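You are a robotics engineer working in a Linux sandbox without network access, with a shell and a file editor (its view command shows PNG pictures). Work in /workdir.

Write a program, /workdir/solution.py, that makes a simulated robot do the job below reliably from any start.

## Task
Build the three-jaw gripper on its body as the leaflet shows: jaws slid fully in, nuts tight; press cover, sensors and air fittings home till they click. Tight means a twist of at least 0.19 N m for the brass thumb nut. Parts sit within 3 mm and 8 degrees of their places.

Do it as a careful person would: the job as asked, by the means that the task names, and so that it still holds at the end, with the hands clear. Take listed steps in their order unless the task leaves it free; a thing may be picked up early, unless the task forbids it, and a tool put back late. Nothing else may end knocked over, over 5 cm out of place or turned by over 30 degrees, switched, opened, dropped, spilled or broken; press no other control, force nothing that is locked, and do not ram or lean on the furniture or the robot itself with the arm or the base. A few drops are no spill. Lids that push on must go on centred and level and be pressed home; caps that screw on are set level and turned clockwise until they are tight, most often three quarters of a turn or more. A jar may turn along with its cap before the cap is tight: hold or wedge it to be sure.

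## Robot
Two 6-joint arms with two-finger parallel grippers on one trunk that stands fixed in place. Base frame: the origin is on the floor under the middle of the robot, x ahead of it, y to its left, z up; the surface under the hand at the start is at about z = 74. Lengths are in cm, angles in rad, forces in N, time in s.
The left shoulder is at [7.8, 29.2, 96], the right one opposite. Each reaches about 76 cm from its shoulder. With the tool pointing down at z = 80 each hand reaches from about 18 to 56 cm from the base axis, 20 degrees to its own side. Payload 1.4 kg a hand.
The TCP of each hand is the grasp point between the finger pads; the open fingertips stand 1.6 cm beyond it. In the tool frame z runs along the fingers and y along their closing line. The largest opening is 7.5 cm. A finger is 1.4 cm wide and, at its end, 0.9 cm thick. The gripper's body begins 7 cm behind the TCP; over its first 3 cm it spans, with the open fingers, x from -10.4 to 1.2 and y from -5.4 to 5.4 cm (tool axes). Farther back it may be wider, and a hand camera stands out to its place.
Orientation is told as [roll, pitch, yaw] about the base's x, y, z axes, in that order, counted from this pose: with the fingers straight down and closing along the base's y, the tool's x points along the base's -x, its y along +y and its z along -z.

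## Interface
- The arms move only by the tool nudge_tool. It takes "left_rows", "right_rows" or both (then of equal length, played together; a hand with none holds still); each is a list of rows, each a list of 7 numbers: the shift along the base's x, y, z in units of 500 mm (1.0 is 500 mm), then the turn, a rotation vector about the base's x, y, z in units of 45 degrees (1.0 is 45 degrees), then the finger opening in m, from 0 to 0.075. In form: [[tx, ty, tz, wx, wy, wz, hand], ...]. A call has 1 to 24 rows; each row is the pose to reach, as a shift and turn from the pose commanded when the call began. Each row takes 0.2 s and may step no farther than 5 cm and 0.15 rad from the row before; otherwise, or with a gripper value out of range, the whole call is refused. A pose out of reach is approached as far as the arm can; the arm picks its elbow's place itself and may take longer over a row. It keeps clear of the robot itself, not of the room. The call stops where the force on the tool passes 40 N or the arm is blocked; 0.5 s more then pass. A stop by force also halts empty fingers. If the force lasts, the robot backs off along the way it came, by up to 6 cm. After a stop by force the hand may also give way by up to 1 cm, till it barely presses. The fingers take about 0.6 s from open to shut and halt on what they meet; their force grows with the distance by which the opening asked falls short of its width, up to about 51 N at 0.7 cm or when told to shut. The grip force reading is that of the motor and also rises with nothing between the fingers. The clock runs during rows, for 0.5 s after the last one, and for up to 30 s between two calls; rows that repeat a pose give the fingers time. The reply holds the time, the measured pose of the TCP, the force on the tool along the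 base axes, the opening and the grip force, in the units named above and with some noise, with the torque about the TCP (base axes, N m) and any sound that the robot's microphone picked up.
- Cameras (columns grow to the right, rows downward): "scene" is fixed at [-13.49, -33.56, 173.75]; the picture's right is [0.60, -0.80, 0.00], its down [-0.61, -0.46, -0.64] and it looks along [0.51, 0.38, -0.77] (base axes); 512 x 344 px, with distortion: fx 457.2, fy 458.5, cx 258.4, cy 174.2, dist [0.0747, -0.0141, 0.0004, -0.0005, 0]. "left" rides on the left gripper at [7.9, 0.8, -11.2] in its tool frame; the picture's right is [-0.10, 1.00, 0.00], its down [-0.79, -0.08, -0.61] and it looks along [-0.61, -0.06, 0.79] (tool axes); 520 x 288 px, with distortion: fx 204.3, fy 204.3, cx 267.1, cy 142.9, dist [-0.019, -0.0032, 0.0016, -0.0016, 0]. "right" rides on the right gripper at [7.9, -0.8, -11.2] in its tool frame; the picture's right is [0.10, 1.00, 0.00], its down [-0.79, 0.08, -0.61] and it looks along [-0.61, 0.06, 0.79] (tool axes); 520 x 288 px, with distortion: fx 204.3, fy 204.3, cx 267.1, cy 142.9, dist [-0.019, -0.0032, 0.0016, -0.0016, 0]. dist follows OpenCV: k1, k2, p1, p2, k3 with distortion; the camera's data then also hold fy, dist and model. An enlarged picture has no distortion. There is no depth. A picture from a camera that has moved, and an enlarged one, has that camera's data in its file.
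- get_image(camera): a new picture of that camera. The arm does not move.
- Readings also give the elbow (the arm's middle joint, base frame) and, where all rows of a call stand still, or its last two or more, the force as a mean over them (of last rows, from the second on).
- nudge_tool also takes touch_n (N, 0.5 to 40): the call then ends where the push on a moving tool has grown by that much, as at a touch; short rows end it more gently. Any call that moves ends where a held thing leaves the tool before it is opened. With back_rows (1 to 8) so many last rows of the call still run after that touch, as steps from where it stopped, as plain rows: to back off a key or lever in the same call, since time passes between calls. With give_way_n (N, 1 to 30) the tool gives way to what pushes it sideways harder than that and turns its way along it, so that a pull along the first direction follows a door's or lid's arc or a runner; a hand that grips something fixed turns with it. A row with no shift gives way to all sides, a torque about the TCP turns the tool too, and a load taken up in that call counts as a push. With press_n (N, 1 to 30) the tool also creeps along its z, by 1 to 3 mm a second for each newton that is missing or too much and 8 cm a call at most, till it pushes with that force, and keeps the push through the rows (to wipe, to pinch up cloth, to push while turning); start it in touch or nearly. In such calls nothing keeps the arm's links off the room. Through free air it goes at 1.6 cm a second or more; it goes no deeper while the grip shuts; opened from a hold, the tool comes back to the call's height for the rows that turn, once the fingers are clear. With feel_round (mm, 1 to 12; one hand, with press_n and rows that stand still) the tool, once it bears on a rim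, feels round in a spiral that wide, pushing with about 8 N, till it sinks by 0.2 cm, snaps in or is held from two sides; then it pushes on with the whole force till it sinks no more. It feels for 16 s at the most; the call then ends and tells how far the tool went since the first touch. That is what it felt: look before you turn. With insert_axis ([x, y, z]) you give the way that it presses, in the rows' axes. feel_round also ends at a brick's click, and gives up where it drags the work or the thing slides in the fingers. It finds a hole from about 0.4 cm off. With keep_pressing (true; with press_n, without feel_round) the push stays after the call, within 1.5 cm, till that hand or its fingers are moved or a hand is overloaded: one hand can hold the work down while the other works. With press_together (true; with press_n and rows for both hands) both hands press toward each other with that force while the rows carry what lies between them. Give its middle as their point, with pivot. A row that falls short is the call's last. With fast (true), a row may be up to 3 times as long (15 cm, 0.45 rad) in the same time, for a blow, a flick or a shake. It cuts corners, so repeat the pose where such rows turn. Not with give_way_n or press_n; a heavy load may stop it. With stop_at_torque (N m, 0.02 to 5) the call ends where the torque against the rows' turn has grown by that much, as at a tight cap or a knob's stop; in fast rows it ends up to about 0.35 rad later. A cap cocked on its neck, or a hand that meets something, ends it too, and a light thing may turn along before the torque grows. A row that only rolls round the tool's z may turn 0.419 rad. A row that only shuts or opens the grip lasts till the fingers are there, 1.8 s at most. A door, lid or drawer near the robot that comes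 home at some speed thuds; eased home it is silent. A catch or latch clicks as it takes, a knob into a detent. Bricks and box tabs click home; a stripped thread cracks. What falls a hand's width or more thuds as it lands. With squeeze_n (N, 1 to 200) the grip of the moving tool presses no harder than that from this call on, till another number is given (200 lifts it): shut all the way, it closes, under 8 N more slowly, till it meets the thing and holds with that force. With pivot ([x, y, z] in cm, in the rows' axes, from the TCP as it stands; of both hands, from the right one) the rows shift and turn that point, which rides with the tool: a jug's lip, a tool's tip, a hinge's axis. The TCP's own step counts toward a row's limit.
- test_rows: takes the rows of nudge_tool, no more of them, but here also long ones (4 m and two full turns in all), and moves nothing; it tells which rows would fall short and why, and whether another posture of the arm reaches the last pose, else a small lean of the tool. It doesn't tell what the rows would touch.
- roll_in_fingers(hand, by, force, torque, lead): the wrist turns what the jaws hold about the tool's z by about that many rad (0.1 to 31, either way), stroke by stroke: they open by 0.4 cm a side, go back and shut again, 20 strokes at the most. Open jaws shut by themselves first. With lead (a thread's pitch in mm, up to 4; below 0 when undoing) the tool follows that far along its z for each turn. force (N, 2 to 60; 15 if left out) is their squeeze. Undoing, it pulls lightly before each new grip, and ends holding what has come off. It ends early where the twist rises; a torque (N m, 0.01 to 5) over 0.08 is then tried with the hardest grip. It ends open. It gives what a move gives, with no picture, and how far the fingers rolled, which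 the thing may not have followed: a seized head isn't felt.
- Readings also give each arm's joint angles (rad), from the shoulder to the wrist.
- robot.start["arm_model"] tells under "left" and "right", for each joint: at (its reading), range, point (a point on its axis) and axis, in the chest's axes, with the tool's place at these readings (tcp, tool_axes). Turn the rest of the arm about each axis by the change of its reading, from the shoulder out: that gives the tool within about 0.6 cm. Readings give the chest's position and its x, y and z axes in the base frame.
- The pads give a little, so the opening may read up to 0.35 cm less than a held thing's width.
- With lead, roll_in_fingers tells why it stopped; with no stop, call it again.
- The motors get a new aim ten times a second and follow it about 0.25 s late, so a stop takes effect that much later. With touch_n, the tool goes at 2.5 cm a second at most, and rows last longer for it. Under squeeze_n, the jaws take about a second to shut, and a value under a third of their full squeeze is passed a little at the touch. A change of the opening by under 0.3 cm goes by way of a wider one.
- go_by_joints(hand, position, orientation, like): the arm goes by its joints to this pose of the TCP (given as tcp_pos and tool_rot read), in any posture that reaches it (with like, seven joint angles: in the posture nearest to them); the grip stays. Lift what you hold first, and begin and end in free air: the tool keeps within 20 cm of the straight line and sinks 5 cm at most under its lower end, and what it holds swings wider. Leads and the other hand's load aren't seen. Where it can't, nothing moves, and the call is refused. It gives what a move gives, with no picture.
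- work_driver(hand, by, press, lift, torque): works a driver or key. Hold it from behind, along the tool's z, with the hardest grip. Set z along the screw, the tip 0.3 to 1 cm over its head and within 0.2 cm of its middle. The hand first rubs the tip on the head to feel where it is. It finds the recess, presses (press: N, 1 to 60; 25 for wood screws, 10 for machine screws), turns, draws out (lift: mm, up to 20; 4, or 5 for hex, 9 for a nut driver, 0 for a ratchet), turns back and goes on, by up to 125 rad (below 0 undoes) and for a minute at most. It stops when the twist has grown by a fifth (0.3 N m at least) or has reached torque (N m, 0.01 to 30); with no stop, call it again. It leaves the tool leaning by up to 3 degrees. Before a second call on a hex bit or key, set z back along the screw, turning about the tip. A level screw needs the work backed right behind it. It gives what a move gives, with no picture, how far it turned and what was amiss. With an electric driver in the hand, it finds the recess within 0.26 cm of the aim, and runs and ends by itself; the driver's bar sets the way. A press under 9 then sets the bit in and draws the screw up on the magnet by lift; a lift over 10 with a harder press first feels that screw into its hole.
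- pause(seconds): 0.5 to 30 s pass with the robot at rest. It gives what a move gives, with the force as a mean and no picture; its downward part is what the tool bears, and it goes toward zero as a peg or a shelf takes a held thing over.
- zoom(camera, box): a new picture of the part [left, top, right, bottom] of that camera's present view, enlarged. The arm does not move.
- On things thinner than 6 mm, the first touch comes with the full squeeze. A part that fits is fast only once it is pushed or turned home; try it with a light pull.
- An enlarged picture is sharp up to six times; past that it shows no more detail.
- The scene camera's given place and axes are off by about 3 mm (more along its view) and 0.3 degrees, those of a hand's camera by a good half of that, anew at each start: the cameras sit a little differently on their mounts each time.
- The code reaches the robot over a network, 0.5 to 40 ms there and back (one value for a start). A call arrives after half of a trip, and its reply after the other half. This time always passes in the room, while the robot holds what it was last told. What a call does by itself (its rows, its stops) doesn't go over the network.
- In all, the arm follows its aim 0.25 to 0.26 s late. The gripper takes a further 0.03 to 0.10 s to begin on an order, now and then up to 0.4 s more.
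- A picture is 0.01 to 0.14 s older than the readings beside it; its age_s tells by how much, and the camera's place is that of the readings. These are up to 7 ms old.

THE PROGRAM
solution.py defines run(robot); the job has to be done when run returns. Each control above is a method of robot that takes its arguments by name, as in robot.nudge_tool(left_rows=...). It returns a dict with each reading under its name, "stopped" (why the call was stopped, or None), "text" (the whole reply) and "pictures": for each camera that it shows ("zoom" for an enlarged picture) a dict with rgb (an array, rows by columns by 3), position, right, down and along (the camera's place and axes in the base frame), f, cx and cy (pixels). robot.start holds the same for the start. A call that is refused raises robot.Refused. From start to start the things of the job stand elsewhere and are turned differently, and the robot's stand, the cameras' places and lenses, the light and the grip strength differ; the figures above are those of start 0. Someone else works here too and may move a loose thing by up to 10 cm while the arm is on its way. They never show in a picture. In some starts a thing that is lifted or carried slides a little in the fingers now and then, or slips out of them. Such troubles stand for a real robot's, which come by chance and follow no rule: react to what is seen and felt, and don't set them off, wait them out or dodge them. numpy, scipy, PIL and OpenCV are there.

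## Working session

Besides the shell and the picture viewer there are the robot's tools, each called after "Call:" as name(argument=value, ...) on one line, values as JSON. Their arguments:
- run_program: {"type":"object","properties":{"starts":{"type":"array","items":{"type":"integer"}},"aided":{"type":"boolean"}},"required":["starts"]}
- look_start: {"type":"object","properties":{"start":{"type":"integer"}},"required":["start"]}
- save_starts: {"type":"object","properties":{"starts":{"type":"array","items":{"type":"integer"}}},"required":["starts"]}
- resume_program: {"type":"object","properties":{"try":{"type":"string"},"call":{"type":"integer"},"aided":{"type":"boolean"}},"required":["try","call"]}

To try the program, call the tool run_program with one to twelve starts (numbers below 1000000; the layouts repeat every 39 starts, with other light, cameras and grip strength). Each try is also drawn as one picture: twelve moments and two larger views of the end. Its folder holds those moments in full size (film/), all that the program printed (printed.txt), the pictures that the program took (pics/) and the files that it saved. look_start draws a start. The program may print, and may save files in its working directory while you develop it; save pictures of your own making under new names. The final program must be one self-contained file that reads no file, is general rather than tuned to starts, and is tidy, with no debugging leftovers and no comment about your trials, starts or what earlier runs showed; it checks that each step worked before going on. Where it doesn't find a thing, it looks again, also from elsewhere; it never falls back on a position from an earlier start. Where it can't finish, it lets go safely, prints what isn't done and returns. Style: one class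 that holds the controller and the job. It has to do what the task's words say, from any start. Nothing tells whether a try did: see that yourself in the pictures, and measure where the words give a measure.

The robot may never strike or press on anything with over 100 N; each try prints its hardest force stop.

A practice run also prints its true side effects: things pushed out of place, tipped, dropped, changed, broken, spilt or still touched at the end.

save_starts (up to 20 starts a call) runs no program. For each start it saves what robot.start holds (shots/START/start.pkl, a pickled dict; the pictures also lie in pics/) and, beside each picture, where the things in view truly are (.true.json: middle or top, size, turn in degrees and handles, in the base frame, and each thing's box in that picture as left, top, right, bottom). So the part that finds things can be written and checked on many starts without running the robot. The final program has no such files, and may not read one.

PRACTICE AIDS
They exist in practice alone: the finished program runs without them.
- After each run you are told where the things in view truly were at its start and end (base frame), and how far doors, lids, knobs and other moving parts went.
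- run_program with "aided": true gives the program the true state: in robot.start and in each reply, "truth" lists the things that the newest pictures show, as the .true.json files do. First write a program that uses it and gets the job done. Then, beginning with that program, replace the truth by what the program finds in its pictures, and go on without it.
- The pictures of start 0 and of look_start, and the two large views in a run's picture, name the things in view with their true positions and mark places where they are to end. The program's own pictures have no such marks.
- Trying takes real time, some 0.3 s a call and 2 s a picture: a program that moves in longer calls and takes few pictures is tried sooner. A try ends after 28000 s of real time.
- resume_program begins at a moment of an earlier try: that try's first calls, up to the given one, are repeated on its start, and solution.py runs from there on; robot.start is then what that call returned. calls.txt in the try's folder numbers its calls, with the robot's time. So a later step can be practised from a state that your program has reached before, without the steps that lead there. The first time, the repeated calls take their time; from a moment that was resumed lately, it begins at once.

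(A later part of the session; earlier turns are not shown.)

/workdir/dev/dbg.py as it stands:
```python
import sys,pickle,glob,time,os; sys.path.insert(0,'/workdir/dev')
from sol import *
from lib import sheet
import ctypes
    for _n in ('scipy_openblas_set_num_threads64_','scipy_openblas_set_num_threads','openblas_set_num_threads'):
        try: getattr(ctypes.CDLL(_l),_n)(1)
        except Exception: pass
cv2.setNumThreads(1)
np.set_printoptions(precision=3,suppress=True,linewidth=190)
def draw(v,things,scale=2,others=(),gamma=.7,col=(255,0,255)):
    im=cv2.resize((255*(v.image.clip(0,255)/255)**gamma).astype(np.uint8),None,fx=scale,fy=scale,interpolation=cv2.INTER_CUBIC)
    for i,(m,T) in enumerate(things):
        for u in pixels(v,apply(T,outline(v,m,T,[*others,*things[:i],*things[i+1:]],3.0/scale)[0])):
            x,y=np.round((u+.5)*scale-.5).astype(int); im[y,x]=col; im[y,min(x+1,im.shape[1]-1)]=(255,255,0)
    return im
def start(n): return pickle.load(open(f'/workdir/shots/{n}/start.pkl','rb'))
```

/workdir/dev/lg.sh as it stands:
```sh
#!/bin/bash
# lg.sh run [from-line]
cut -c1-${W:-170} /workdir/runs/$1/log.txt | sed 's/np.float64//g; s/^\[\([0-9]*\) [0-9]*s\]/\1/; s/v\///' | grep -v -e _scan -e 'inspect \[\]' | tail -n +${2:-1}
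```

```bash
cd /workdir && cat src/h_job.py; cat src/b_parts.py; cat dev/dragtest.py; cat dev/main.py
```

```text
    # ---- the steps

    def steps(self):
        """The leaflet's steps in their order, each as a list of goals.

        Entry is the height over its seat at which a part meets its hole or stud; it is let go at release."""
        def goals(kind, skill, seats, entry, release=0.0):
            way = [lift(h) for h in (release, (release + entry) / 2, entry + 0.5, entry + 3)]
            if kind is JAW:
                way = pose([(0, 0, 0), (MOUTH / 2, 0, 0), (MOUTH, 0, 0), (MOUTH, 0, 3)])
            if kind is NUT:
                way[1] = way[0] @ about(2, -0.8)
            return [Rec(kind=kind, skill=skill, seat=seat, entry=entry, release=release, way=self.body @ seat @ way,
                        slot=k if kind.count == 3 else None, price=0.0, clicked=False, done=False)
                    for k, seat in enumerate(seats)]

        jaws = about(2, SLOTS) @ pose((STUD_RADIUS, 0, LEDGE))
        return [goals(RING, self.lower_in, [lift(BORE_FLOOR)], BODY_TOP - BORE_FLOOR, 3.0),
                goals(PISTON, self.lower_in, [lift(BORE_FLOOR + 1.2)], BODY_TOP - BORE_FLOOR - 1.2, 0.15),
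                goals(JAW, self.slide_in, jaws, 0.0),
                goals(COVER, self.press_in, [lift(BODY_TOP)], 1.16),
                goals(BLOCK, self.lower_in, jaws @ lift(1.4), STUD_TOP - 1.75),
                goals(SLEEVE, self.lower_in, jaws @ lift(2.83), STUD_TOP - 2.83, 0.4),
                goals(NUT, self.start_nut, jaws @ lift(5.03), STUD_TOP - 5.03, 0.6),
                goals(FITTING, self.press_in, pose([(PORT_X, y, PORT_TOP - 1.3) for y in FITTING_PORTS]), 1.3),
                goals(SENSOR, self.press_in, pose([(PORT_X, y, PORT_TOP - 1.3) for y in SENSOR_PORTS]), 1.3)]

    def still_held(self, arm):
        if arm.held and arm.width < min(arm.held.width - 0.45, 0.5 * arm.held.width):
            arm.held = None
        return arm.held is not None

    def put_in(self, arm, goal, again=False):
        """Does the goal's skill with the held part. If that fails, the part is taken out again."""
        try:
            if again:
                self.back_out(arm, goal)
            goal.skill(arm, goal)
        except self.faults:
            arm.shunned.append(arm.tool)
            if self.still_held(arm):
                self.back_out(arm, goal)
            raise
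        finally:
            if arm.held is None:
                self.built.append(Rec(kind=goal.kind, T=self.body @ goal.seat, goal=goal, tight=False))

    def deliver(self, kind, parts, goals):
        """Takes one of the parts and puts it in, or sets it down where it can be gripped better. Returns the arm."""
        plan = self.plan(parts, goals) if parts and goals else None
        self.log("plan", kind.name, plan and (plan.cost, plan.arm.hand, plan.part.T[:3, 3], plan.goal.way[0][:3, 3]))
        if plan is None:
            if parts:
                return self.pull_clear(parts[0])
            raise Trouble(f"no {kind.name} is found that can be gripped")
        plan = self.take(plan)
        self.measure_held(plan.arm)
        if plan.goal.seat is None:
            self.set_down(plan.arm, self.bring(plan.arm, [plan.goal]))
        else:
            self.put_in(plan.arm, self.bring(plan.arm, goals))
        return plan.arm

    def fetch(self, goals, attempt):
        kind = goals[0].kind
        if not any(part.kind is kind for part in self.loose):
            self.survey([kind], 3.0 * (-1) ** attempt * (attempt % 3))
        return self.deliver(kind, [part for part in self.loose if part.kind is kind], goals)

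    def shut_in(self, part, steps):
        """Whether a loose part will be hard to grip once all that goes before it is built."""
        if norm(part.T[:2, 3] - self.body[:2, 3]) > 15:
            return False
        built, grips = self.built, self.grips(part.kind)
        now = (self.options(part.kind, grips, rise(part.T), 1.2, part)[0] + grips.dislike).min()
        self.built = [Rec(kind=goal.kind, T=self.body @ goal.seat)
                      for goals in steps[:KINDS.index(part.kind)] for goal in goals]
        later = (self.options(part.kind, grips, rise(part.T), 1.2, part)[0] + grips.dislike).min()
        self.built = built
        self.log("shut in", part.kind.name, now, later) if later > 1.5 else None
        return later > now + 1.5

    def make_room(self, goals, steps):
        """Moves loose parts away from the body if they stand in the way to these goals, or before they are shut in."""
        way = apply(np.concatenate([goal.way for goal in goals]), goals[0].kind.shape.points)
        for _ in range(4):
            part = next((part for part in self.loose
                         if distance(way, [(part.kind.shape, part.T)]).min() < 1.8 or self.shut_in(part, steps)), None)
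            try:
                if part is None:
                    return
                self.deliver(part.kind, [part], self.spots(part.kind, part.kind.rests[:2], part))
            except self.faults as trouble:
                self.recover(trouble)

    def recover(self, trouble):
        """Frees both hands: what they hold goes to a free spot of the table."""
        print(f"Trouble: {trouble}.")
        self.log("TROUBLE", trouble)
        for arm, attempt in product(self.arms, range(4)):
            try:
                if self.still_held(arm):
                    kind, as_held = arm.held.kind, arm.held.T[2, :3]
                    rests = (kind.rests[:1], kind.rests, resting(kind, as_held))[min(attempt, 2)]
                    self.set_down(arm, self.bring(arm, self.spots(kind, rests, None, [(0, 0), (1, 0)])))
                    arm.free = True
                elif not arm.parked and not arm.free:
                    self.relax(arm)
                    self.let_go(arm, 0.9 * (arm.opening == 0), np.clip(TRAVEL_HEIGHT - arm.tool[2, 3], 0.5, 5.0))
                    arm.free = True
                    self.scan(arm)
            except self.faults as more:
                print(f"Trouble: {more}.")
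                self.log("TROUBLE in recovery", more)

    def do_step(self, goals):
        """Works at a step till all its goals are seen to be met, or it has gone wrong too often."""
        arm, troubles = None, 0
        for _ in range(8 + 8 * len(goals)):
            begun = [part for part in self.built if part.goal in goals and not part.goal.done]
            try:
                if begun:
                    arm = self.finish(begun[0], arm)
                    begun[0].goal.done = arm is None
                else:
                    arm = self.fetch([goal for goal in goals if not goal.done], troubles)
            except self.faults as trouble:
                arm, troubles = None, troubles + 1
                self.recover(trouble)
            if all(goal.done for goal in goals):
                self.log("STEP DONE", goals[0].kind.name)
                return
        raise Trouble(f"the step with the {goals[0].kind.name} is not done, nor those after it")

    def work(self):
        try:
            self.prepare()
            self.survey(KINDS)
            self.mark_field()
            steps = self.steps()
            for goals in steps:
                self.make_room(goals, steps)
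                self.do_step(goals)
            nuts = next(goals for goals in steps if goals[0].kind is NUT)
            for goal in nuts:
                goal.done = False
            self.do_step(nuts)
            print("The gripper is built.")
        except self.faults as trouble:
            self.recover(trouble)
            print(f"Not finished: {trouble}.")
        for arm, _ in product(self.arms, range(2)):
            try:
                if not arm.parked:
                    self.park(arm)
            except self.faults as trouble:
                self.recover(trouble)


def run(robot):
    Assembly(robot).work()
# ------------------------------------------------------------------------------------------------ the parts
# The body's frame: the origin on the table under the bore, x away from the ports.

PLATE, BORE_FLOOR, LEDGE, BODY_TOP, PORT_TOP = 0.8, 2.2, 4.274, 5.64, 3.24
PORT_X, FITTING_PORTS, SENSOR_PORTS = -7.99, (-1.3, 1.3), (-3.9, 3.9)
SLOTS = np.arange(3) * 2 * np.pi / 3
STUD_RADIUS, STUD_TOP = 3.84, 5.9

BODY = mesh([box(-9.76, 6.55, -7.12, 7.12, 0, PLATE), box(-9.357, -5.847, -5.263, 5.263, PLATE, PORT_TOP),
             lathe([(5.78, PLATE), (5.78, LEDGE), (2.09, LEDGE), (2.09, BORE_FLOOR)], sides=48)]
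            + [sector(2.14, 4.99, gap, z0, z1, start) for start in SLOTS
               for gap, z0, z1 in ((1.133, LEDGE, 4.917), (0.747, 4.917, BODY_TOP))]
            + [lathe([(1.1, PORT_TOP), (1.1, PORT_TOP + 0.01), (0.506, PORT_TOP + 0.01), (0.506, PORT_TOP)],
                     "print", (PORT_X, y), tube=True) for y in FITTING_PORTS + SENSOR_PORTS])
RACK = mesh([box(4.6, 8.4, -34, -12.5, 0, 2.2)])
LEAFLET = mesh([loft([[(0, y, 0), (13.5, y, 27.3), (19.4, y, 0)] for y in (-21, 21)], "print",
                     [(9.7 + z / 4, 0, z / 2 + 0.7, 9.7 - z / 4, 21, z / 2 + 0.7, 0) for z in range(0, 28, 2)])])
LEAFLET_RIM = np.vstack([[(0.5 * z - out, y, z) for z, out in lower for y in np.linspace(-19, 19, 9)]
                         + [(0.5 * z, side * y, z) for z in (2, 5, 8) for y in sides for side in (1, -1)]
                         for lower, sides in (([(0.4, 0), (1, 0)], (17, 19.5, 20.6)),
                                              ([(0, 0.4), (0, 1.2)], (21.5, 22.5, 25)))])
LEAFLET_POSES = pose([(x, y, TABLE) for x in np.arange(55, 83, 0.5) for y in np.arange(-36, 36, 1.0)],
                     np.arange(-0.36, 0.37, 0.04)[:, None, None] * UP)
STAND = mesh([box(-10, 16.6, -44, 44, 72, 85.7), box(-10, 15, -8, 8, 85, 130)]
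             + [lathe([(5, 85), (5, 102)], at=base[:2]) for base in ARM_BASE.values()])


def kind(name, count, colour, solids, axial=True):
    return Rec(name=name, count=count, colour=colour, shape=mesh(solids), axial=axial)


RING = kind("ring", 1, "red", [
    lathe([(0.89, 0), (1.84, 0), (1.95, 0.11), (1.95, 1.09), (1.84, 1.2), (0.89, 1.2)], "red", sides=32, tube=True)])
PISTON = kind("piston", 1, "grey", [
    lathe([(1.8, 0), (2.0, 0.3), (2.0, 0.7), (1.32, 0.7), (1.32, 2.1), (0.59, 2.1), (0.59, 3.4)], sides=32)])
JAW = kind("jaw", 3, "grey", [
    box(-2.52, 1.24, -1.05, 1.05, 0, 0.6, nose=(0.27, 0.12)),
    box(-2.52, 1.24, -0.68, 0.68, 0.6, 1.26, nose=(0.2, 0.12)), box(-1.33, 1.23, -0.68, 0.68, 1.26, 1.75),
    lathe([(0.29, 1.75), (0.29, 5.8), (0.2, STUD_TOP)], sides=16)], False)
COVER = kind("cover", 1, "grey", [
    lathe([(2.3, 0), (2.3, 1.04), (2.22, 1.12), (1.89, 1.12), (1.89, 1.32), (1.81, 1.4)], sides=40)])
BLOCK = kind("block", 3, "blue", [
    box(-1.21, 2.19, -1.1, 1.1, 0.18, 1.36, "blue"), box(1.34, 2.19, -1.1, 1.1, 1.36, 2.31, "blue"),
    box(-1.21, 2.19, -1.1, -0.75, 0, 0.18, "blue"), box(-1.21, 2.19, 0.75, 1.1, 0, 0.18, "blue"),
    lathe([(0.34, 1.36), (0.34, 1.365), (0.33, 1.365), (0.33, 1.36)], "blue", sides=16, tube=True)], False)
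SLEEVE = kind("sleeve", 3, "green", [
    lathe([(0.33, 0), (0.93, 0), (1, 0.07), (1, 2.13), (0.93, 2.2), (0.41, 2.2), (0.33, 2.12)], "green", tube=True)])
NUT = kind("nut", 3, "brass", [
    lathe([(0.31, 0), (0.6, 0), (0.6, 0.41), (1.18, 0.41), (1.18, 1.4), (0.31, 1.4)], "brass", tube=True)])
FITTING = kind("fitting", 2, "blue", [
    lathe([(0.42, 0), (0.5, 0.08), (0.5, 1.3), (0.8, 1.3), (0.8, 2.12)]),
    lathe([(0.75, 2.12), (0.75, 3.9), (0.65, 4.0), (0.28, 4.0), (0.28, 3.5)], "blue")])
SENSOR = kind("sensor", 2, "orange", [
    lathe([(0.32, 0), (0.4, 0.08), (0.4, 1.28), (0.65, 1.28), (0.65, 2.1)]),
    lathe([(0.69, 2.1), (0.69, 4.53), (0.61, 4.61)], "orange"), lathe([(0.4, 4.61), (0.4, 5.32), (0.32, 5.4)])])
KINDS = (RING, PISTON, JAW, COVER, BLOCK, SLEEVE, NUT, FITTING, SENSOR)


def resting(kind, *downs):
    """The part's poses on a level surface, with each of these directions of its own pointing down."""
    turns = [about(0, np.pi) if down[2] == 1 else pose(turn=swing(unit(np.array(down, float)), -UP)) for down in downs]
    return [lift(-apply(T, kind.shape.points)[:, 2].min()) @ T for T in turns]


def releases(kind, rest, height, share):
    """Poses from which a part falls into a rest: this high, and tilted this share of the way to toppling."""
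    bulk = kind.shape.hull[:, 3:6].prod(1)
    weight, points = apply(rest, bulk @ kind.shape.hull[:, :3] / bulk.sum()), apply(rest, kind.shape.points)
    feet = (points - weight)[points[:, 2] < 0.12]
    tilts = share * np.arctan2(np.minimum(feet.max(0), -feet.min(0))[1::-1], weight[2])
    turns = [about(axis, sign * tilts[axis]) for axis, sign in ((1, -1), (1, 1), (0, -1), (0, 1)) if tilts[axis] > 0.12]
    turns = turns[:4 if not kind.axial else 1 if abs(rest[2, 2]) > 0.99 else 2] if share else [np.eye(4)]
    poses = [pose(weight) @ turn @ pose(-weight) @ rest for turn in turns]
    return [lift(height - apply(T, kind.shape.points)[:, 2].min()) @ T for T in poses]


RING.rests = resting(RING, -UP, (1, 0, 0))
PISTON.rests = resting(PISTON, -UP, (0.9, 0, 0.44))
JAW.rests = resting(JAW, -UP, (0, 1, 0.14), (0, -1, 0.14), (1, 0, 0), (-0.9, 0, 0.44))
COVER.rests = resting(COVER, -UP, (1, 0, 0))
BLOCK.rests = resting(BLOCK, -UP, (1, 0, 0), (-1, 0, 0), (0, 1, 0), (0, -1, 0), (-0.35, 0, 0.94))
SLEEVE.rests = resting(SLEEVE, -UP, (1, 0, 0))
NUT.rests = resting(NUT, -UP, (1, 0, 0), UP, (0.58, 0, -0.81))
FITTING.rests = resting(FITTING, -UP, (1, 0, 0.025))
SENSOR.rests = resting(SENSOR, -UP, (1, 0, 0))

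# Where a part may be pinched: the pads' point on it, its width there, the turns about its axis (None: any) and the
# fingers' pitches in degrees. The steep ones serve to turn round and stand up a part that has fallen over.
USUAL = (-45, -38, -32, -25, -15, -5, 5, 12, 18, 24, 30, 36, 42, 48, 53, 58, 63)
STEEP = (-144, -132, -120, -108, -95, -82, -70, -62, -54, 72, 84, 96, 108, 120, 132, 144)
FROM_BELOW = (-170, -155, 160, 175)
RING.holds = [((0, 0, 1.15), 3.9, None, USUAL[:7]), ((0.05, 0, 1.27), 3.9, None, (12, 18)),
              ((0.2, 0, 1.38), 3.9, None, (24, 30, 36, 42)), ((0, 0, 1.15), 3.9, None, (55, 63))]
PISTON.holds = [((0, 0, 2.95), 1.18, None, USUAL + STEEP[6:11]), ((0, 0, 1.75), 2.64, None, STEEP + USUAL[:2])]
JAW.holds = [((0, 0, 2.95), 0.6, None, USUAL), ((0, 0, 4.0), 0.6, None, STEEP + USUAL[:2] + USUAL[-2:])]
COVER.holds = [((0, 0, 0.95), 4.6, None, USUAL), ((-0.4, 0, 1.0), 4.6, None, (45, 48))]
BLOCK.holds = [((0.2, 0, 1.05), 2.2, (0, np.pi), USUAL), ((0.5, 0, 0.7), 2.2, (0, np.pi), STEEP + FROM_BELOW),
               ((0.49, 0, 1.05), 3.4, (np.pi / 2, -np.pi / 2), USUAL + STEEP)]
SLEEVE.holds = [((0, 0, 1.6), 2.0, None, USUAL), ((0, 0, 1.1), 2.0, None, STEEP)]
NUT.holds = [((0, 0, 1.05), 2.4, None, USUAL), ((0, 0, 0.75), 2.4, None, STEEP + FROM_BELOW)]
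FITTING.holds = [((0, 0, 3.2), 1.5, None, USUAL + STEEP)]
SENSOR.holds = [((0, 0, 3.9), 1.38, None, USUAL + STEEP), ((0, 0, 2.7), 1.38, None, STEEP[1::2] + (48, -45))]
import sys; sys.path.insert(0,'/workdir/dev')
from harness import *
class T(Dbg):
    def go(s):
        s.prepare(); s.survey(KINDS); s.mark_field(); steps=s.steps()
        far=[p for p in s.loose if p.T[0,3]>72]
        if far or s.missing(NUT):
            for _ in range(4):
                far=sorted([p for p in s.loose if p.kind is NUT],key=lambda p:-p.T[0,3])[:1]
                try: s.deliver(NUT,far,s.spots(NUT,NUT.rests[:1],far[0]))
                except s.faults as t: s.recover(t)
                if max(p.T[0,3] for p in s.loose if p.kind is NUT)<66: break
            return
        # ring: let it fall on its edge into the bore
        ring=[p for p in s.loose if p.kind is RING][0]; goal=steps[0][0]
        for attempt in range(1):
            ways=[s.body@lift(BODY_TOP+1.3+h)@about(2,y)@about(1,1.25)@pose(-RING.shape.middle) for y in np.arange(8)*np.pi/4 for h in (0,)]
            goals=[Rec(kind=RING,seat=None,T=W,way=rise(W),price=0.) for W in ways]
            s.body,b=s.body,None
            plan=s.plan([ring],goals); s.log('plan',plan.cost,plan.goal in goals)
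            plan=s.take(plan); arm=plan.arm; s.measure_held(arm); g=s.bring(arm,goals)
            B=s.sight(arm,goal)[1]; W=B@inv(s.body)@g.T
            s.settle(arm,s.holding_at(arm,lift(1.5)@W)); s.settle(arm,s.holding_at(arm,W),0.7); s.let_go(arm)
            s.built.append(Rec(kind=RING,T=s.body@goal.seat,goal=goal,tight=False))
            s.do_step(steps[0])
def run(robot):
    s=T(robot)
    try: s.go()
    except Exception: traceback.print_exc(file=sys.stdout)
    s.close()
import sys; sys.path.insert(0,'/workdir/dev')
from harness import *
def run(robot):
    s=Dbg(robot)
    try: s.work()
    except Exception: traceback.print_exc(file=sys.stdout)
    s.close()
```

```bash
cd /workdir && ls runs | tail -5 && ls runs/041_start92/v | sed -n '75,120p' | tr '\n' ' ' && python3 dev/v.py 3 1.0 'runs/041_start92/v/08[2-4]*' 'runs/041_start92/v/09[0-7]*' ; cat dev/v.py; cat dev/harness.py
```

```text
040_start92
041_start53
041_start78
041_start80
041_start92
038_scan.jpg 038_scan.pkl 039_inspect.jpg 039_inspect.pkl 040_inspect.jpg 040_inspect.pkl 041_inspect.jpg 041_inspect.pkl 042_scan.jpg 042_scan.pkl 043_inspect.jpg 043_inspect.pkl 044_inspect.jpg 044_inspect.pkl 045_scan.jpg 045_scan.pkl 046_inspect.jpg 046_inspect.pkl 047_inspect.jpg 047_inspect.pkl 048_inspect.jpg 048_inspect.pkl 049_inspect.jpg 049_inspect.pkl 050_scan.jpg 050_scan.pkl 051_inspect.jpg 051_inspect.pkl 052_inspect.jpg 052_inspect.pkl 053_scan.jpg 053_scan.pkl 054_inspect.jpg 054_inspect.pkl 055_inspect.jpg 055_inspect.pkl 056_inspect.jpg 056_inspect.pkl 057_scan.jpg 057_scan.pkl 058_inspect.jpg 058_inspect.pkl 059_inspect.jpg 059_inspect.pkl 060_inspect.jpg 060_inspect.pkl import sys,glob,cv2,numpy as np; sys.path.insert(0,'/workdir/dev')
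from lib import sheet
# v.py cols scale pattern...
fs=[f for p in sys.argv[3:] for f in sorted(glob.glob('/workdir/runs/'+p)) if f[-3:] in('jpg','png')]; ims=[]
for f in fs:
    im=cv2.imread(f)[...,::-1].copy(); im=cv2.resize(im,(1040,int(1040*im.shape[0]/im.shape[1]))); cv2.putText(im,f.split('/')[3][4:].replace('start','s')+' '+f.split('/')[-1][:-4],(8,36),0,1.2,(0,255,255),3); ims.append(im)
sheet(ims,int(sys.argv[1]),'/workdir/tmp/m.png',float(sys.argv[2])); print(len(ims))
import sys; sys.path.insert(0,'/workdir/dev')
from dbg import *
import sol,traceback
class Counting:
    def __init__(s,r): s._r=r; s.n=0; s.start=r.start; s.Refused=r.Refused
    def __getattr__(s,k):
        f=getattr(s._r,k)
        def g(**kw):
            s.n+=1; r=f(**kw); s.last=(k,kw); return r
        return g
class Dbg(Assembly):
    def __init__(s,robot):
        os.makedirs('v',exist_ok=True); s.k=0; s.f=open('log.txt','w',buffering=1); s.moves=[]; s.t0=time.time(); c=Counting(robot); c.start={**c.start,'pictures':c.start['pictures'] if len(c.start.get('pictures',{}))==3 else start(0)['pictures']}; super().__init__(c)
    def log(s,*a): print(f"[{s.robot.n} {s.reply.get('t',0):.0f}s]",*[np.round(x,3) if isinstance(x,(np.ndarray,float)) else x for x in a],file=s.f)
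    def show(s,view,tag,things,*a):
        things=[t for t in things if t[1] is not None]; s.k+=1; name=f'v/{s.k:03d}_{tag}'
        cv2.imwrite(name+'.jpg',draw(view,things,1.0 if 0 else 2)[...,::-1],[1,88]); s.log(name,*a)
        d=dict(view.__dict__); d['image']=cv2.imencode('.png',view.image.astype(np.uint8))[1]; d['covers']=[(-2*m.points[0,1],T) for m,T in view.covers[:1]]
        pickle.dump((d,[T for _,T in things],dict(body=s.body,leaflet=s.leaflet,built=[(p.kind.name,p.T) for p in s.built])),open(name+'.pkl','wb'))
    def play(s,arm,joints,**kw):
        q0=arm.q
        try: super().play(arm,joints,**kw)
        finally:
            s.moves.append((arm.hand,q0,np.array(joints),arm.q,arm.force,arm.torque,s.robot.n))
            if s.reply.get('heard'): s.log('HEARD',s.reply['heard'])
    def recover(s,t):
        if not isinstance(t,Trouble): s.log('TROUBLE BUG',''.join(traceback.format_exception(t))[-900:])
        super().recover(t)
    def checkpoint(s,tag):
        K={k.name:k for k in KINDS}; d={k:v for k,v in s.__dict__.items() if k not in('robot','f','moves','t0','reply')}
        pickle.dump(d,open(f'cp_{tag}.pkl','wb')); s.log('CHECKPOINT',tag)
    def restore(s,f):
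        K={k.name:k for k in KINDS}; d=pickle.load(open(glob.glob('/workdir/runs/'+f)[0],'rb')); rep=s.reply; s.__dict__.update(d)
        s.loose=[Rec(**p.__dict__) for p in s.loose]; s.built=[Rec(**p.__dict__) for p in s.built]
        for p in s.loose+s.built+[a.held for a in s.arms if a.held]: p.kind=K[p.kind.name]
        for p in s.built:
            if hasattr(p,'goal'): p.goal=Rec(**p.goal.__dict__); p.goal.kind=p.kind
        if hasattr(s,'g'): s.g=Rec(**s.g.__dict__); s.g.kind=K[s.g.kind.name]
        for a in s.arms: a.__dict__.setdefault('load',np.zeros(6)); a.__dict__.setdefault('shunned',[])
        s.note(rep)
    def close(s):
        pickle.dump((s.moves,[(a.sights,a.mount,a.offsets) for a in s.arms],s.body),open('moves.pkl','wb')); print('real',round(time.time()-s.t0),'cpu',round(time.process_time()))
def loadview(f):
    d,Ts,w=pickle.load(open(f,'rb')); d['image']=cv2.imdecode(d['image'],1).astype(np.float32); d['covers']=[(fingers(round(x,2)),T) for x,T in d['covers']]; return Rec(**d),Ts,Rec(**w)Traceback (most recent call last):
  File "/workdir/dev/v.py", line 7, in <module>
    sheet(ims,int(sys.argv[1]),'/workdir/tmp/m.png',float(sys.argv[2])); print(len(ims))
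    ~~~~~^^^^^^^^^^^^^^^^^^^^^^^^^^^^^^^^^^^^^^^^^^^^^^^^^^^^^^^^^^^^^^
  File "/workdir/dev/lib.py", line 43, in sheet
    h=max(i.shape[0] for i in ims); w=max(i.shape[1] for i in ims)
ValueError: max() iterable argument is empty
```

```bash
cd /workdir && W=170 dev/lg.sh 041_start53 | sed -n '/plan nut/,$p' | grep -v inspect | head -40; W=170 dev/lg.sh 041_start80 | grep -E 'drag|done|TROUBLE|STEP' | head -60; cat src/a_geom.py
```

```text
109 plan nut None
115 drag nut [ 78.279 -18.692  75.033] [-4.83  -1.294  0.   ] 1 2.053 0.263 [ 0.408 -0.     0.913]
119 065_between 0.555 [-0.05   0.025 -0.06 ] [ 0.008 -0.011 -0.005]
121 dragged [0.051 0.04  0.096] [-17.1  -2.4   8.3]
122 dragged [-0.137  0.064 -1.012] [ 7.6  1.9 -2.7]
128 plan nut None
132 drag nut [ 77.835 -18.447  76.222] [-4.83  -1.294  0.   ] 1 2.96 0.293 [ 0.408 -0.     0.913]
136 071_between 0.497 [ 0.023  0.162 -0.061] [-0.008  0.01   0.   ]
138 dragged [-0.613 -0.059 -1.41 ] [-10.3  -1.5   5.1]
139 dragged [-0.772 -0.016 -2.13 ] [ 8.4  1.6 -3.8]
145 plan nut None
149 drag nut [ 79.116 -18.529  74.942] [-4.83  -1.294  0.   ] 1 1.962 0.208 [ 0.408 -0.     0.913]
154 077_between 0.532 [-0.014 -0.028  0.021] [ 0.009 -0.012 -0.007]
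156 dragged [ 0.049 -0.027  0.226] [-9.1 -1.3  5.3]
157 dragged [-0.243  0.172 -0.908] [ 9.4  1.3 -2.5]
163 plan nut None
168 drag nut [ 79.732 -18.414  75.055] [-4.83  -1.294  0.   ] 1 2.075 0.161 [ 0.408 -0.     0.913]
172 083_between 0.554 [ 0.012 -0.125 -0.081] [ 0.006 -0.011  0.003]
174 dragged [-0.016  0.045  0.099] [-9.6 -1.1  5.7]
175 dragged [-0.178  0.114 -1.007] [12.2  1.7 -3.6]
146 075_done ring 0.75 [ 0.093  0.723  1.867  1.195  1.183 -0.   ]
146 drag ring [49.121  8.846 79.34 ] [ 0.031  2.6   -0.5  ] 0 0.64 0.248 [-0.693  0.693 -0.199]
152 dragged [-0.286  0.021 -0.466] [-3.   0.4  1.9]
153 dragged [-0.328 -1.902  0.356] [ 7.2 -6.7  1.4]
155 078_done ring 0.392 [ 0.146 -0.11   1.81  -0.591  0.178  0.   ]
155 drag ring [48.086 10.773 79.34 ] [ 2.186 -1.408 -0.5  ] 0 0.64 0.264 [-0.849  0.49  -0.199]
161 dragged [-0.248 -0.024  0.422] [ 7.5 -2.6  8.6]
162 dragged [-2.238  0.522  0.651] [-9.9  5.   6.1]
164 081_done ring 0.773 [-0.014  0.451  1.9    1.136  1.225 -0.   ]
164 drag ring [49.202  8.848 79.34 ] [-0.137  2.596 -0.5  ] 0 0.64 0.244 [-0.693  0.693 -0.199]
170 dragged [-0.188  0.092  0.651] [-1.  -0.3  6.4]
171 dragged [-0.032 -1.181  1.443] [ 6.1 -4.8  4.7]
173 084_done ring 0.613 [-0.086  0.656  2.136  0.958  1.004 -0.   ]
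173 drag ring [49.163  8.847 79.34 ] [-0.055  2.599 -0.5  ] 0 0.64 0.246 [-0.693  0.693 -0.199]
179 dragged [-0.482  0.2   -0.429] [ 3.3 -0.7  4.1]
180 dragged [-0.371 -1.452  0.261] [ 6.6 -5.6  1.4]
182 087_done ring 0.432 [-0.028  0.377  1.901  0.698  0.643 -0.   ]
182 drag ring [49.068  8.848 79.34 ] [ 0.142  2.596 -0.5  ] 0 0.64 0.251 [-0.693  0.693 -0.199]
188 dragged [-0.419  0.292 -0.521] [ 1.3 -1.2  2.3]
189 dragged [-0.379 -0.414 -0.268] [11.8 -5.9  1.3]
191 090_done ring 0.774 [ 0.036 -0.058  0.039  0.016 -0.028  0.   ]
191 STEP DONE ring
"""Builds the three-jaw gripper of the leaflet. Lengths are in cm, angles in rad.

Every part is known by a small mesh. It is found by its colour and located by fitting the mesh's edges to a
picture. The arms' joint offsets are calibrated on the gripper's body, and each part is measured again in the
hand, together with its place, before it is put in.
"""
from contextlib import suppress
from functools import lru_cache
from itertools import product
from types import SimpleNamespace

import cv2
import numpy as np
from scipy.optimize import least_squares
from scipy.spatial.transform import Rotation

TABLE = 74.0
HANDS = ("left", "right")
UP = np.array([0.0, 0.0, 1.0])
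DOWN = np.diag([-1.0, 1.0, -1.0, 1.0])
Rec = type("Rec", (SimpleNamespace,), {"__eq__": object.__eq__, "__ne__": object.__ne__, "__hash__": object.__hash__})


# ---------------------------------------------------------------------------------------------------- poses

def pose(shift=(0, 0, 0), turn=(0, 0, 0)):
    """The pose, or stack of poses, with this shift and this rotation vector."""
    shift, turn = np.broadcast_arrays(np.asarray(shift, float), np.asarray(turn, float))
    T = np.zeros(shift.shape[:-1] + (4, 4))
    T[..., :3, :3] = Rotation.from_rotvec(turn.reshape(-1, 3).copy()).as_matrix().reshape(T[..., :3, :3].shape)
    T[..., :3, 3], T[..., 3, 3] = shift, 1
    return T


def about(axis, angle):
    return pose(turn=np.asarray(angle, float)[..., None] * np.eye(3)[axis])


def lift(height):
    return pose(np.asarray(height, float)[..., None] * UP)


def apply(T, points):
    if np.ndim(points) == 1:
        return T[..., :3, :3] @ np.asarray(points, float) + T[..., :3, 3]
    return points @ np.swapaxes(T[..., :3, :3], -1, -2) + T[..., None, :3, 3]


def twist(T):
    return np.concatenate([T[..., :3, 3], Rotation.from_matrix(T[..., :3, :3]).as_rotvec()], -1)


def unit(v):
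    return v / (np.linalg.norm(v, axis=-1, keepdims=True) + 1e-12)


def swing(a, b):
    """The shortest rotation vector that takes direction a to direction b."""
    return unit(np.cross(a, b)) * np.arctan2(np.linalg.norm(np.cross(a, b)), np.dot(a, b))


def righted(T, point, axis):
    """The pose turned about a point of its own, so that its z lies along the axis."""
    at = apply(T, point)
    return pose(at) @ pose(turn=swing(T[:3, 2], axis)) @ pose(-at) @ T


inv, norm = np.linalg.inv, np.linalg.norm


# ------------------------------------------------------------------------------------------------- the arms
# An arm has a base and joint offsets. Its joints truly stand off their readings by these offsets and by a sag; at
# the REFERENCE angles the tool is where it is read.

ARM_BASE = {"left": np.array([6, 30, 96.02]), "right": np.array([6, -30, 96.02])}
SHOULDER, UPPER_ARM, FOREARM, WRIST, TCP = 2.0, 26.4, 25.224, 7.4, np.array([4.4, 0, 16.63])
JOINT_MIN = np.array([-2.5, -1.536, 0.12, -4.437, -1.536, -2.059])
JOINT_MAX = np.array([2.5, 2.059, 2.81, -1.365, 1.536, 2.059])
REFERENCE = np.array([0, 0.55, 1.942, -2.492, 0, 0])
USUAL_OFFSETS, OFFSET_SPREAD = np.array([(0, -0.015, 0.017, 0, 0, 0), (0.008, 0.012, 0.01, 0.05, 0.025, 0.045)])


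def sag(q):
    """How far the links' weight bends the shoulder and the wrist beyond their readings."""
    lever = np.sin(np.cumsum(q[..., 1:4], -1)) - np.sin(np.cumsum(REFERENCE[1:4]))
    return lever @ np.array([(0, 0.0146, 0, 0, 0, 0), (0, 0.0048, 0, 0, 0, 0), (0, 0, 0, -0.0157, 0, 0)])


def linkage(hand, offsets=np.zeros(6)):
    arm = Rec(base=ARM_BASE[hand], offsets=offsets)
    arm.base = arm.base + (forward(arm, REFERENCE) - forward(arm, REFERENCE + offsets))[:3, 3]
    return arm


def true_angles(arm, read):
    return read + arm.offsets + sag(read)


def read_angles(arm, true):
    return true - arm.offsets - sag(true - arm.offsets - sag(true - arm.offsets))


def forward(arm, q):
    """The tool's pose for azimuth, shoulder, elbow, wrist pitch, wrist lean and roll."""
    azimuth, shoulder, elbow, wrist, lean, roll = np.moveaxis(q, -1, 0)
    links = ((UPPER_ARM, shoulder), (FOREARM, shoulder + elbow), (WRIST, shoulder + elbow + wrist + np.pi))
    out = SHOULDER + sum(length * np.sin(angle) for length, angle in links)
    up = sum(length * np.cos(angle) for length, angle in links)
    return (pose(arm.base) @ about(2, azimuth) @ pose(np.stack([out, 0 * out, up], -1))
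            @ about(1, shoulder + elbow + wrist) @ about(0, lean) @ about(2, roll) @ DOWN @ pose(TCP))


def ranges(arm):
    return JOINT_MIN + np.maximum(arm.offsets, 0), JOINT_MAX + np.minimum(arm.offsets, 0)


def backward(arm, X):
    """The joint angles for a pose of the tool, and how much room their ranges leave."""
    centre = apply(X, -TCP) - arm.base
    azimuth = np.arctan2(centre[..., 1], centre[..., 0])
    R = about(2, -azimuth) @ X @ DOWN
    pitch, lean = np.arctan2(R[..., 0, 2], R[..., 2, 2]), -np.arcsin(np.clip(R[..., 1, 2], -1, 1))
    roll = np.arctan2(R[..., 1, 0], R[..., 1, 1])
    out = np.hypot(centre[..., 0], centre[..., 1]) + WRIST * np.sin(pitch) - SHOULDER
    up = centre[..., 2] + WRIST * np.cos(pitch)
    bend = (out ** 2 + up ** 2 - UPPER_ARM ** 2 - FOREARM ** 2) / (2 * UPPER_ARM * FOREARM)
    elbow = np.arccos(np.clip(bend, -1, 1))
    shoulder = np.arctan2(out, up) - np.arctan2(FOREARM * np.sin(elbow), UPPER_ARM + FOREARM * np.cos(elbow))
    q = np.stack([azimuth, shoulder, elbow, pitch - shoulder - elbow, lean, roll], -1)
    low, high = ranges(arm)
    room = np.minimum(q - low, high - q) * (1, 1, 0.5, 1, 1, 1)
    return q, room.min(-1) - np.maximum(bend - 1, 0)


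def attainable(arm, X):
    """The joint angles for a pose of the tool, kept inside their ranges."""
    low, high = ranges(arm)
    return np.clip(backward(arm, X)[0], low + 0.01, high - 0.01)


def jacobian(arm, q, point):
    """How a point that rides with the tool shifts, and how the tool turns, with each joint."""
    X, moved = forward(arm, q), forward(arm, q + 1e-5 * np.eye(6))
    return np.hstack([apply(moved, point) - apply(X, point), twist(moved @ inv(X))[:, 3:]]).T / 1e-5


# --------------------------------------------------------------------------------------------------- shapes
# A solid's hull is a list of upright boxes with rounded corners: middle, half sizes, corner radius.

def loft(rings, colour="grey", hull=(), tube=False):
    rings = np.asarray(rings, float)
    count, around = rings.shape[:2]
    i, j = np.meshgrid(np.arange(count if tube else count - 1), np.arange(around), indexing="ij")
    a, b, c, d = [(m % count * around + n % around).ravel()
                  for m, n in ((i, j), (i, j + 1), (i + 1, j + 1), (i + 1, j))]
    faces = [np.c_[a, b, c], np.c_[a, c, d]]
    if not tube:
        k = np.arange(1, around - 1)
        faces += [np.c_[0 * k, k + 1, k], np.c_[0 * k, k, k + 1] + (count - 1) * around]
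    points, faces = rings.reshape(-1, 3), np.vstack(faces)
    if np.linalg.det(points[faces]).sum() < 0:
        faces = faces[:, ::-1]
    return Rec(points=points, faces=faces, colour=colour, hull=list(hull))


def lathe(profile, colour="grey", at=(0, 0), sides=24, tube=False):
    angle = np.arange(sides) * 2 * np.pi / sides
    rings = [np.c_[at[0] + r * np.cos(angle), at[1] + r * np.sin(angle), 0 * angle + z] for r, z in profile]
    low, high = min(z for _, z in profile), max(z for _, z in profile)
    hull = [(*at, (z0 + z1) / 2, r0, r0, (z1 - z0) / 2 + 0.05, r0)
            for (r0, z0), (r1, z1) in zip(profile, profile[1:]) if r0 == r1 and z1 - z0 > 0.05 * (high - low) + 0.02]
    return loft(rings, colour, hull, tube)


def box(x0, x1, y0, y1, z0, z1, colour="grey", nose=None):
    outline = [(x0, y0), (x1, y0), (x1, y1), (x0, y1)]
    if nose:
        outline = [(x0, y0 + nose[1]), (x0 + nose[0], y0), *outline[1:3], (x0 + nose[0], y1), (x0, y1 - nose[1])]
    hull = [((x0 + x1) / 2, (y0 + y1) / 2, (z0 + z1) / 2, (x1 - x0) / 2, (y1 - y0) / 2, (z1 - z0) / 2, 0)]
    return loft([[(x, y, z) for x, y in outline] for z in (z0, z1)], colour, hull)


def sector(inner, outer, gap, z0, z1, start):
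    def arc(r, z):
        angle = start + np.linspace(np.arcsin(gap / r), 2 * np.pi / 3 - np.arcsin(gap / r), 12)
        return np.c_[r * np.cos(angle), r * np.sin(angle), 0 * angle + z]
    hull = [(0, 0, (z0 + z1) / 2, outer, outer, (z1 - z0) / 2, outer)] if start == 0 else []
    return loft(np.stack([arc(inner, z0), arc(outer, z0), arc(outer, z1), arc(inner, z1)], 1), hull=hull)


def placed(solids, T):
    return [Rec(points=apply(T, s.points), faces=s.faces, colour=s.colour, hull=[]) for s in solids]


def mesh(solids):
    """Solids joined into one shape, with the edges that can show in a picture."""
    first = np.cumsum([0] + [len(s.points) for s in solids])
    points = np.vstack([s.points for s in solids])
    faces = np.vstack([s.faces + k for s, k in zip(solids, first)])
    normals = unit(np.cross(points[faces[:, 1]] - points[faces[:, 0]], points[faces[:, 2]] - points[faces[:, 0]]))
    edges = np.sort(np.vstack([faces[:, [0, 1]], faces[:, [1, 2]], faces[:, [2, 0]]]), 1)
    order = np.lexsort(edges.T)
    edges, sides = edges[order][::2], (order % len(faces)).reshape(-1, 2)
    bend = (normals[sides[:, 0]] * normals[sides[:, 1]]).sum(1)
    bent = bend < 0.99999
    return Rec(solids=solids, points=points, faces=faces, normals=normals, edges=edges[bent], sides=sides[bent],
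               crease=bend[bent] < 0.9, colours=np.concatenate([[s.colour] * len(s.faces) for s in solids]),
               centres=np.vstack([[s.points.mean(0)] * len(s.faces) for s in solids]),
               hull=np.array([h for s in solids for h in s.hull]).reshape(-1, 7),
               middle=(points.min(0) + points.max(0)) / 2, radius=norm(np.ptp(points, axis=0)) / 2)


def box_distance(a, b):
    """The signed distance from a rectangle, for a point that lies this far beyond two of its sides."""
    return np.sqrt(np.maximum(a, 0) ** 2 + np.maximum(b, 0) ** 2) + np.minimum(np.maximum(a, b), 0)


def distance(points, things, near=3.0):
    """For each stack of points, how far it stays from the nearest of the things, up to `near`."""
    least = np.full(len(points), float(near))
    flat = np.ascontiguousarray(points.reshape(-1, 3).T, np.float32)
    for shape, T in things:
        corners = apply(T, shape.points)
        low, high = np.float32([corners.min(0) - near, corners.max(0) + near])[..., None]
        close = np.flatnonzero(((flat > low) & (flat < high)).all(0))
        if len(close):
            local, hull = np.float32(T[:3, :3].T @ (flat[:, close] - T[:3, 3:])), np.float32(shape.hull.T[..., None])
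            x, y, z = np.abs(local[:, None] - hull[:3]) - hull[3:6]
            gap = box_distance(box_distance(x + hull[6], y + hull[6]) - hull[6], z)
            np.minimum.at(least, close // points.shape[1], gap.min(0).astype(float))
    return least


# ------------------------------------------------------------------------------------------------- the hand
# A finger looks like FINGER (sections along the tool's z: z, its two edges along x, its thickness) and touches
# things like STAIRS (boxes that reach back from z: z, the far edge along x, the thickness).

FINGER = np.array([(1.53, -0.46, 0.60, 0.27), (0.51, -1.44, 0.59, 0.47), (-1.2, -2.58, 0.62, 0.75),
                   (-4.0, -4.47, 0.64, 1.9), (-6.8, -6.0, 1.4, 2.3)])
STAIRS = ((1.6, -0.85, 0.75), (0.3, -3.5, 0.9), (-1.5, -5.1, 1.6), (-3.5, -8.5, 2.4), (-4.95, -10.4, 2.4))
PAD, TIP, CAMERA = np.array([(0.0, 0.0, 1.1), (0.0, 0.0, 1.6), (7.9, 0.0, -11.2)])


@lru_cache(64)
def fingers(width, palm=True):
    y = width / 2
    solids = [loft([[(a, s * y, z), (b, s * y, z), (b, s * (y + t), z), (a, s * (y + 0.1), z)]
                    for z, a, b, t in FINGER]) for s in (-1, 1)]
    return mesh(solids + [box(-10.4, 1.4, -6.2, 6.2, -10, -6.6)] * palm)


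@lru_cache(64)
def hand_shape(width):
    boxes = [box(back, 0.7, *sorted((side * width / 2, side * (width / 2 + thick))), -7, z)
             for z, back, thick in STAIRS for side in (-1, 1)]
    return mesh(boxes + [box(-10.4, 1.4, -5.6, 5.6, -10, -6.5)])


@lru_cache(64)
def hand_points(width):
    """Points on the fingers, the gripper's body and the camera."""
    def grid(*spans):
        return np.stack(np.meshgrid(*[np.linspace(*span) for span in spans]), -1).reshape(-1, 3)
    finger = np.vstack([grid((back, 0.7, int(min((0.7 - back) / 0.9 + 2, 8))),
                             (width / 2, width / 2 + thick, 2 + (thick > 1)), (z, z - 0.8, 1 + (z > 0)))
                        for z, back, thick in STAIRS])
    body = grid((-10.4, 1.4, 7), (-5.6, 5.6, 7), (-6.6, -6.6, 1)), grid((-10.4, 1.4, 3), (-5.6, 5.6, 3), (-10, -18, 2))
    camera = apply(pose(CAMERA, (0, -0.66, 0)), grid((-2.4, 2.4, 4), (-3, 3, 4), (-2.6, 0.4, 2)))
    return np.vstack([finger, finger * (1, -1, 1), *body, camera])
```

```bash
cd /workdir && python3 dev/v.py 3 0.5 '041_start92/v/08[2-4]*' '041_start92/v/09[0-7]*'; ls runs/041_start92 runs/041_start92/film | head -40
```

```text
11
runs/041_start92:
calls.txt
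film
film.png
log.txt
moves.pkl
pics
printed.txt
solution.py
v

runs/041_start92/film:
00_0s.png
01_12s.png
02_30s.png
03_43s.png
04_62s.png
05_78s.png
06_94s.png
07_115s.png
08_144s.png
09_164s.png
10_199s.png
11_231s.png
```

View /workdir/tmp/m.png

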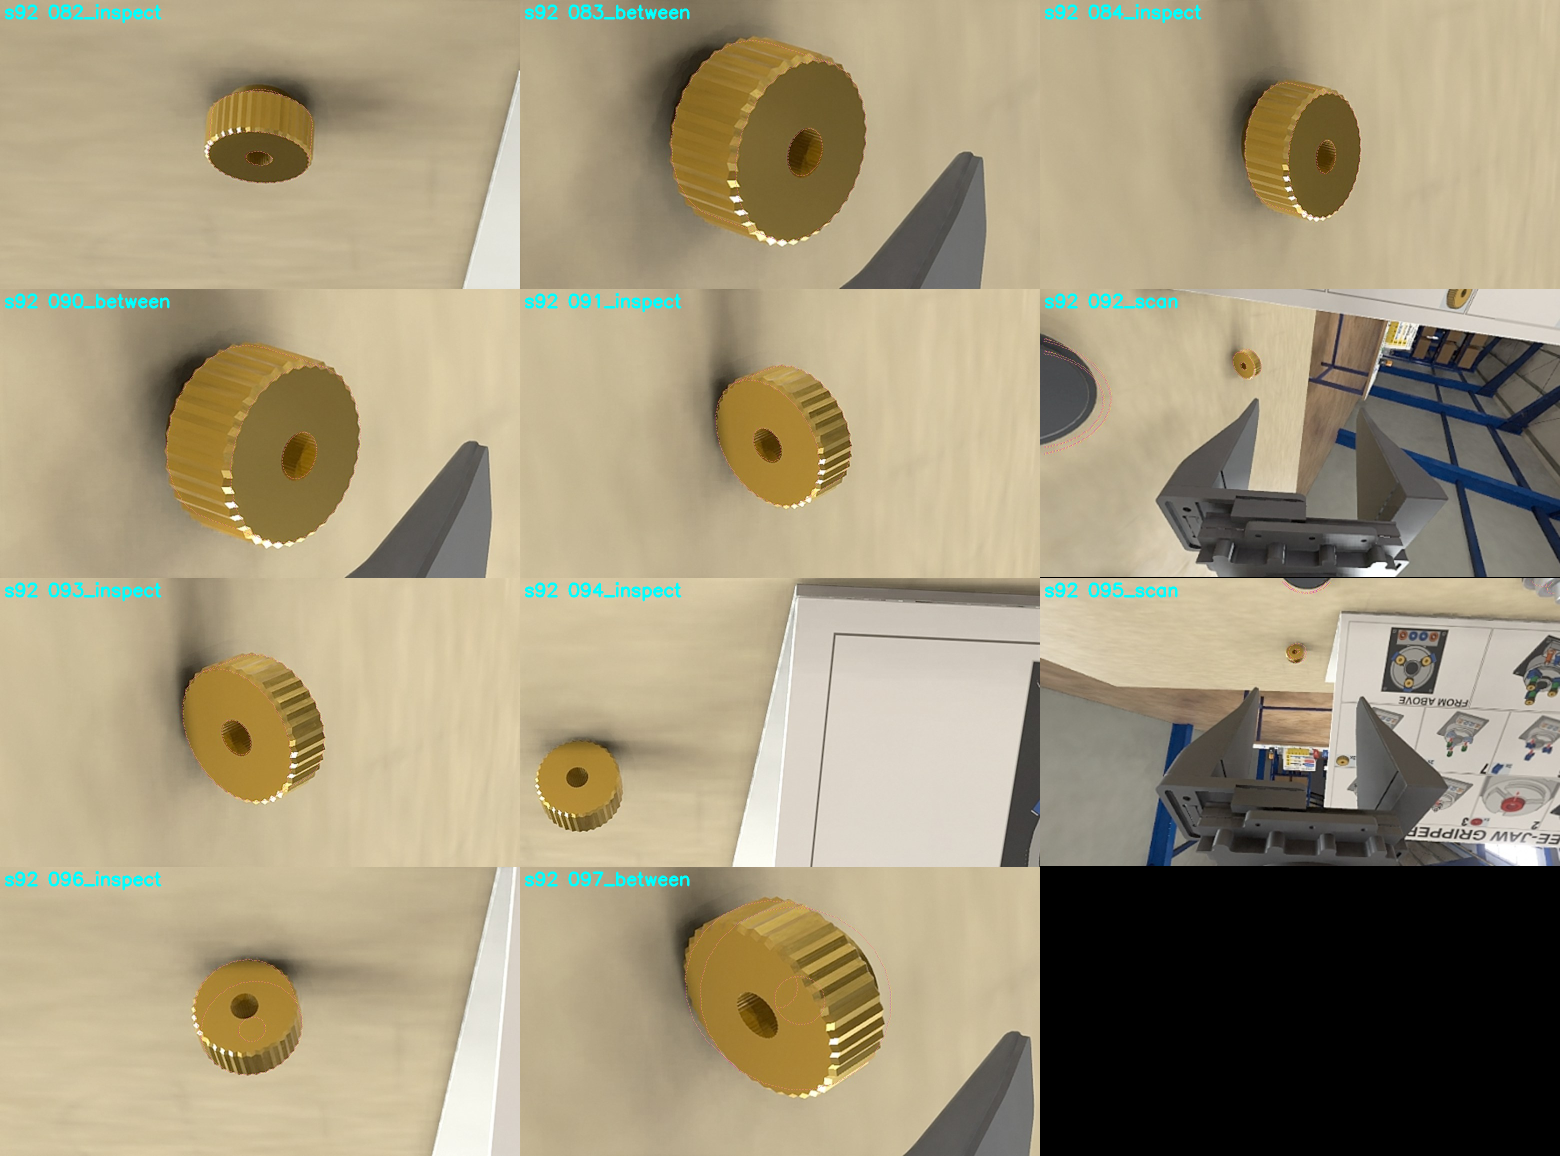

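```bash
cd /workdir && ls shots | head -50 | tr '\n' ' '; ls shots/14 shots/14/pics; python3 - <<'E'
import json,glob
for f in glob.glob('shots/14/pics/*scene*.true.json'):
    d=json.load(open(f))
    for t in (d if isinstance(d,list) else d.get('things',d)): print(str(t)[:170])
E
cat runs/041_start92/printed.txt | tail -30
```

```text
0 1 10 11 12 13 14 15 16 17 18 19 2 20 21 22 23 24 25 26 27 28 29 3 30 31 32 33 34 35 36 37 38 4 5 6 7 8 9 shots/14:
pics
start.pkl

shots/14/pics:
000_left.json
000_left.png
000_left.true.json
000_right.json
000_right.png
000_right.true.json
000_scene.json
000_scene.png
000_scene.true.json
{'name': 'red buffer ring', 'centre': [41.6, 10.6, 74.6], 'size': [3.9, 3.9, 1.2], 'yaw': -136.0, 'tilt': 0, 'foot_top_z': [74.0, 75.2], 'box': [224, 185, 237, 196]}
{'name': 'steel piston', 'centre': [65.8, 3.3, 75.7], 'size': [4.0, 4.0, 3.4], 'yaw': 47.0, 'tilt': 0, 'foot_top_z': [74.0, 77.4], 'box': [303, 175, 316, 188]}
{'name': 'dark steel jaw', 'centre': [38.4, 18.0, 76.9], 'size': [3.8, 2.2, 5.9], 'yaw': -43.0, 'tilt': 0, 'foot_top_z': [74.0, 79.9], 'box': [205, 168, 219, 185]}
{'name': 'blue stepped block', 'centre': [59.6, 32.0, 75.1], 'size': [3.4, 2.2, 2.3], 'yaw': 131.0, 'tilt': 0, 'foot_top_z': [74.0, 76.3]}
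{'name': 'green grip sleeve', 'centre': [32.7, -17.4, 75.1], 'size': [2.0, 2.0, 2.2], 'yaw': -73.0, 'tilt': 0, 'foot_top_z': [74.0, 76.2], 'box': [237, 247, 245, 260]}
{'name': 'dark steel jaw', 'centre': [42.7, 47.7, 76.9], 'size': [3.8, 2.2, 5.9], 'yaw': 122.0, 'tilt': 0, 'foot_top_z': [74.0, 79.9], 'box': [189, 126, 200, 143]}
{'name': 'blue stepped block', 'centre': [49.0, 39.5, 75.1], 'size': [3.4, 2.2, 2.3], 'yaw': -115.0, 'tilt': 0, 'foot_top_z': [74.0, 76.3], 'box': [215, 141, 222, 148]}
{'name': 'green grip sleeve', 'centre': [49.9, -13.8, 75.1], 'size': [2.0, 2.0, 2.2], 'yaw': 18.0, 'tilt': 0, 'foot_top_z': [74.0, 76.2], 'box': [289, 222, 296, 232]}
{'name': 'dark steel jaw', 'centre': [64.5, 11.2, 76.9], 'size': [3.8, 2.2, 5.9], 'yaw': 49.0, 'tilt': 0, 'foot_top_z': [74.0, 79.9], 'box': [293, 157, 298, 171]}
{'name': 'blue stepped block', 'centre': [53.2, 12.1, 75.1], 'size': [3.4, 2.2, 2.3], 'yaw': -11.0, 'tilt': 0, 'foot_top_z': [74.0, 76.3]}
{'name': 'green grip sleeve', 'centre': [33.8, 9.9, 75.1], 'size': [2.0, 2.0, 2.2], 'yaw': -62.0, 'tilt': 0, 'foot_top_z': [74.0, 76.2], 'box': [204, 192, 211, 202]}
{'name': 'black round cover', 'centre': [64.9, -15.9, 74.7], 'size': [4.6, 4.6, 1.4], 'yaw': -66.0, 'tilt': 0, 'foot_top_z': [74.0, 75.4], 'box': [333, 211, 350, 224]}
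{'name': 'brass thumb nut', 'centre': [35.2, -22.9, 74.7], 'size': [2.5, 2.5, 1.4], 'yaw': -86.0, 'tilt': 0, 'foot_top_z': [74.0, 75.4], 'box': [254, 260, 264, 269]}
{'name': 'brass thumb nut', 'centre': [77.9, -18.7, 74.7], 'size': [2.5, 2.5, 1.4], 'yaw': -38.0, 'tilt': 0, 'foot_top_z': [74.0, 75.4], 'box': [380, 207, 390, 215]}
{'name': 'brass thumb nut', 'centre': [62.0, -32.7, 74.7], 'size': [2.5, 2.5, 1.4], 'yaw': -107.0, 'tilt': 0, 'foot_top_z': [74.0, 75.4], 'box': [366, 252, 376, 262]}
{'name': 'orange sensor', 'centre': [55.0, -40.1, 76.7], 'size': [1.4, 1.4, 5.4], 'yaw': -155.0, 'tilt': 0, 'foot_top_z': [74.0, 79.4], 'box': [363, 271, 372, 289]}
Trouble: the nut has been moved.
real 350 cpu 48
```

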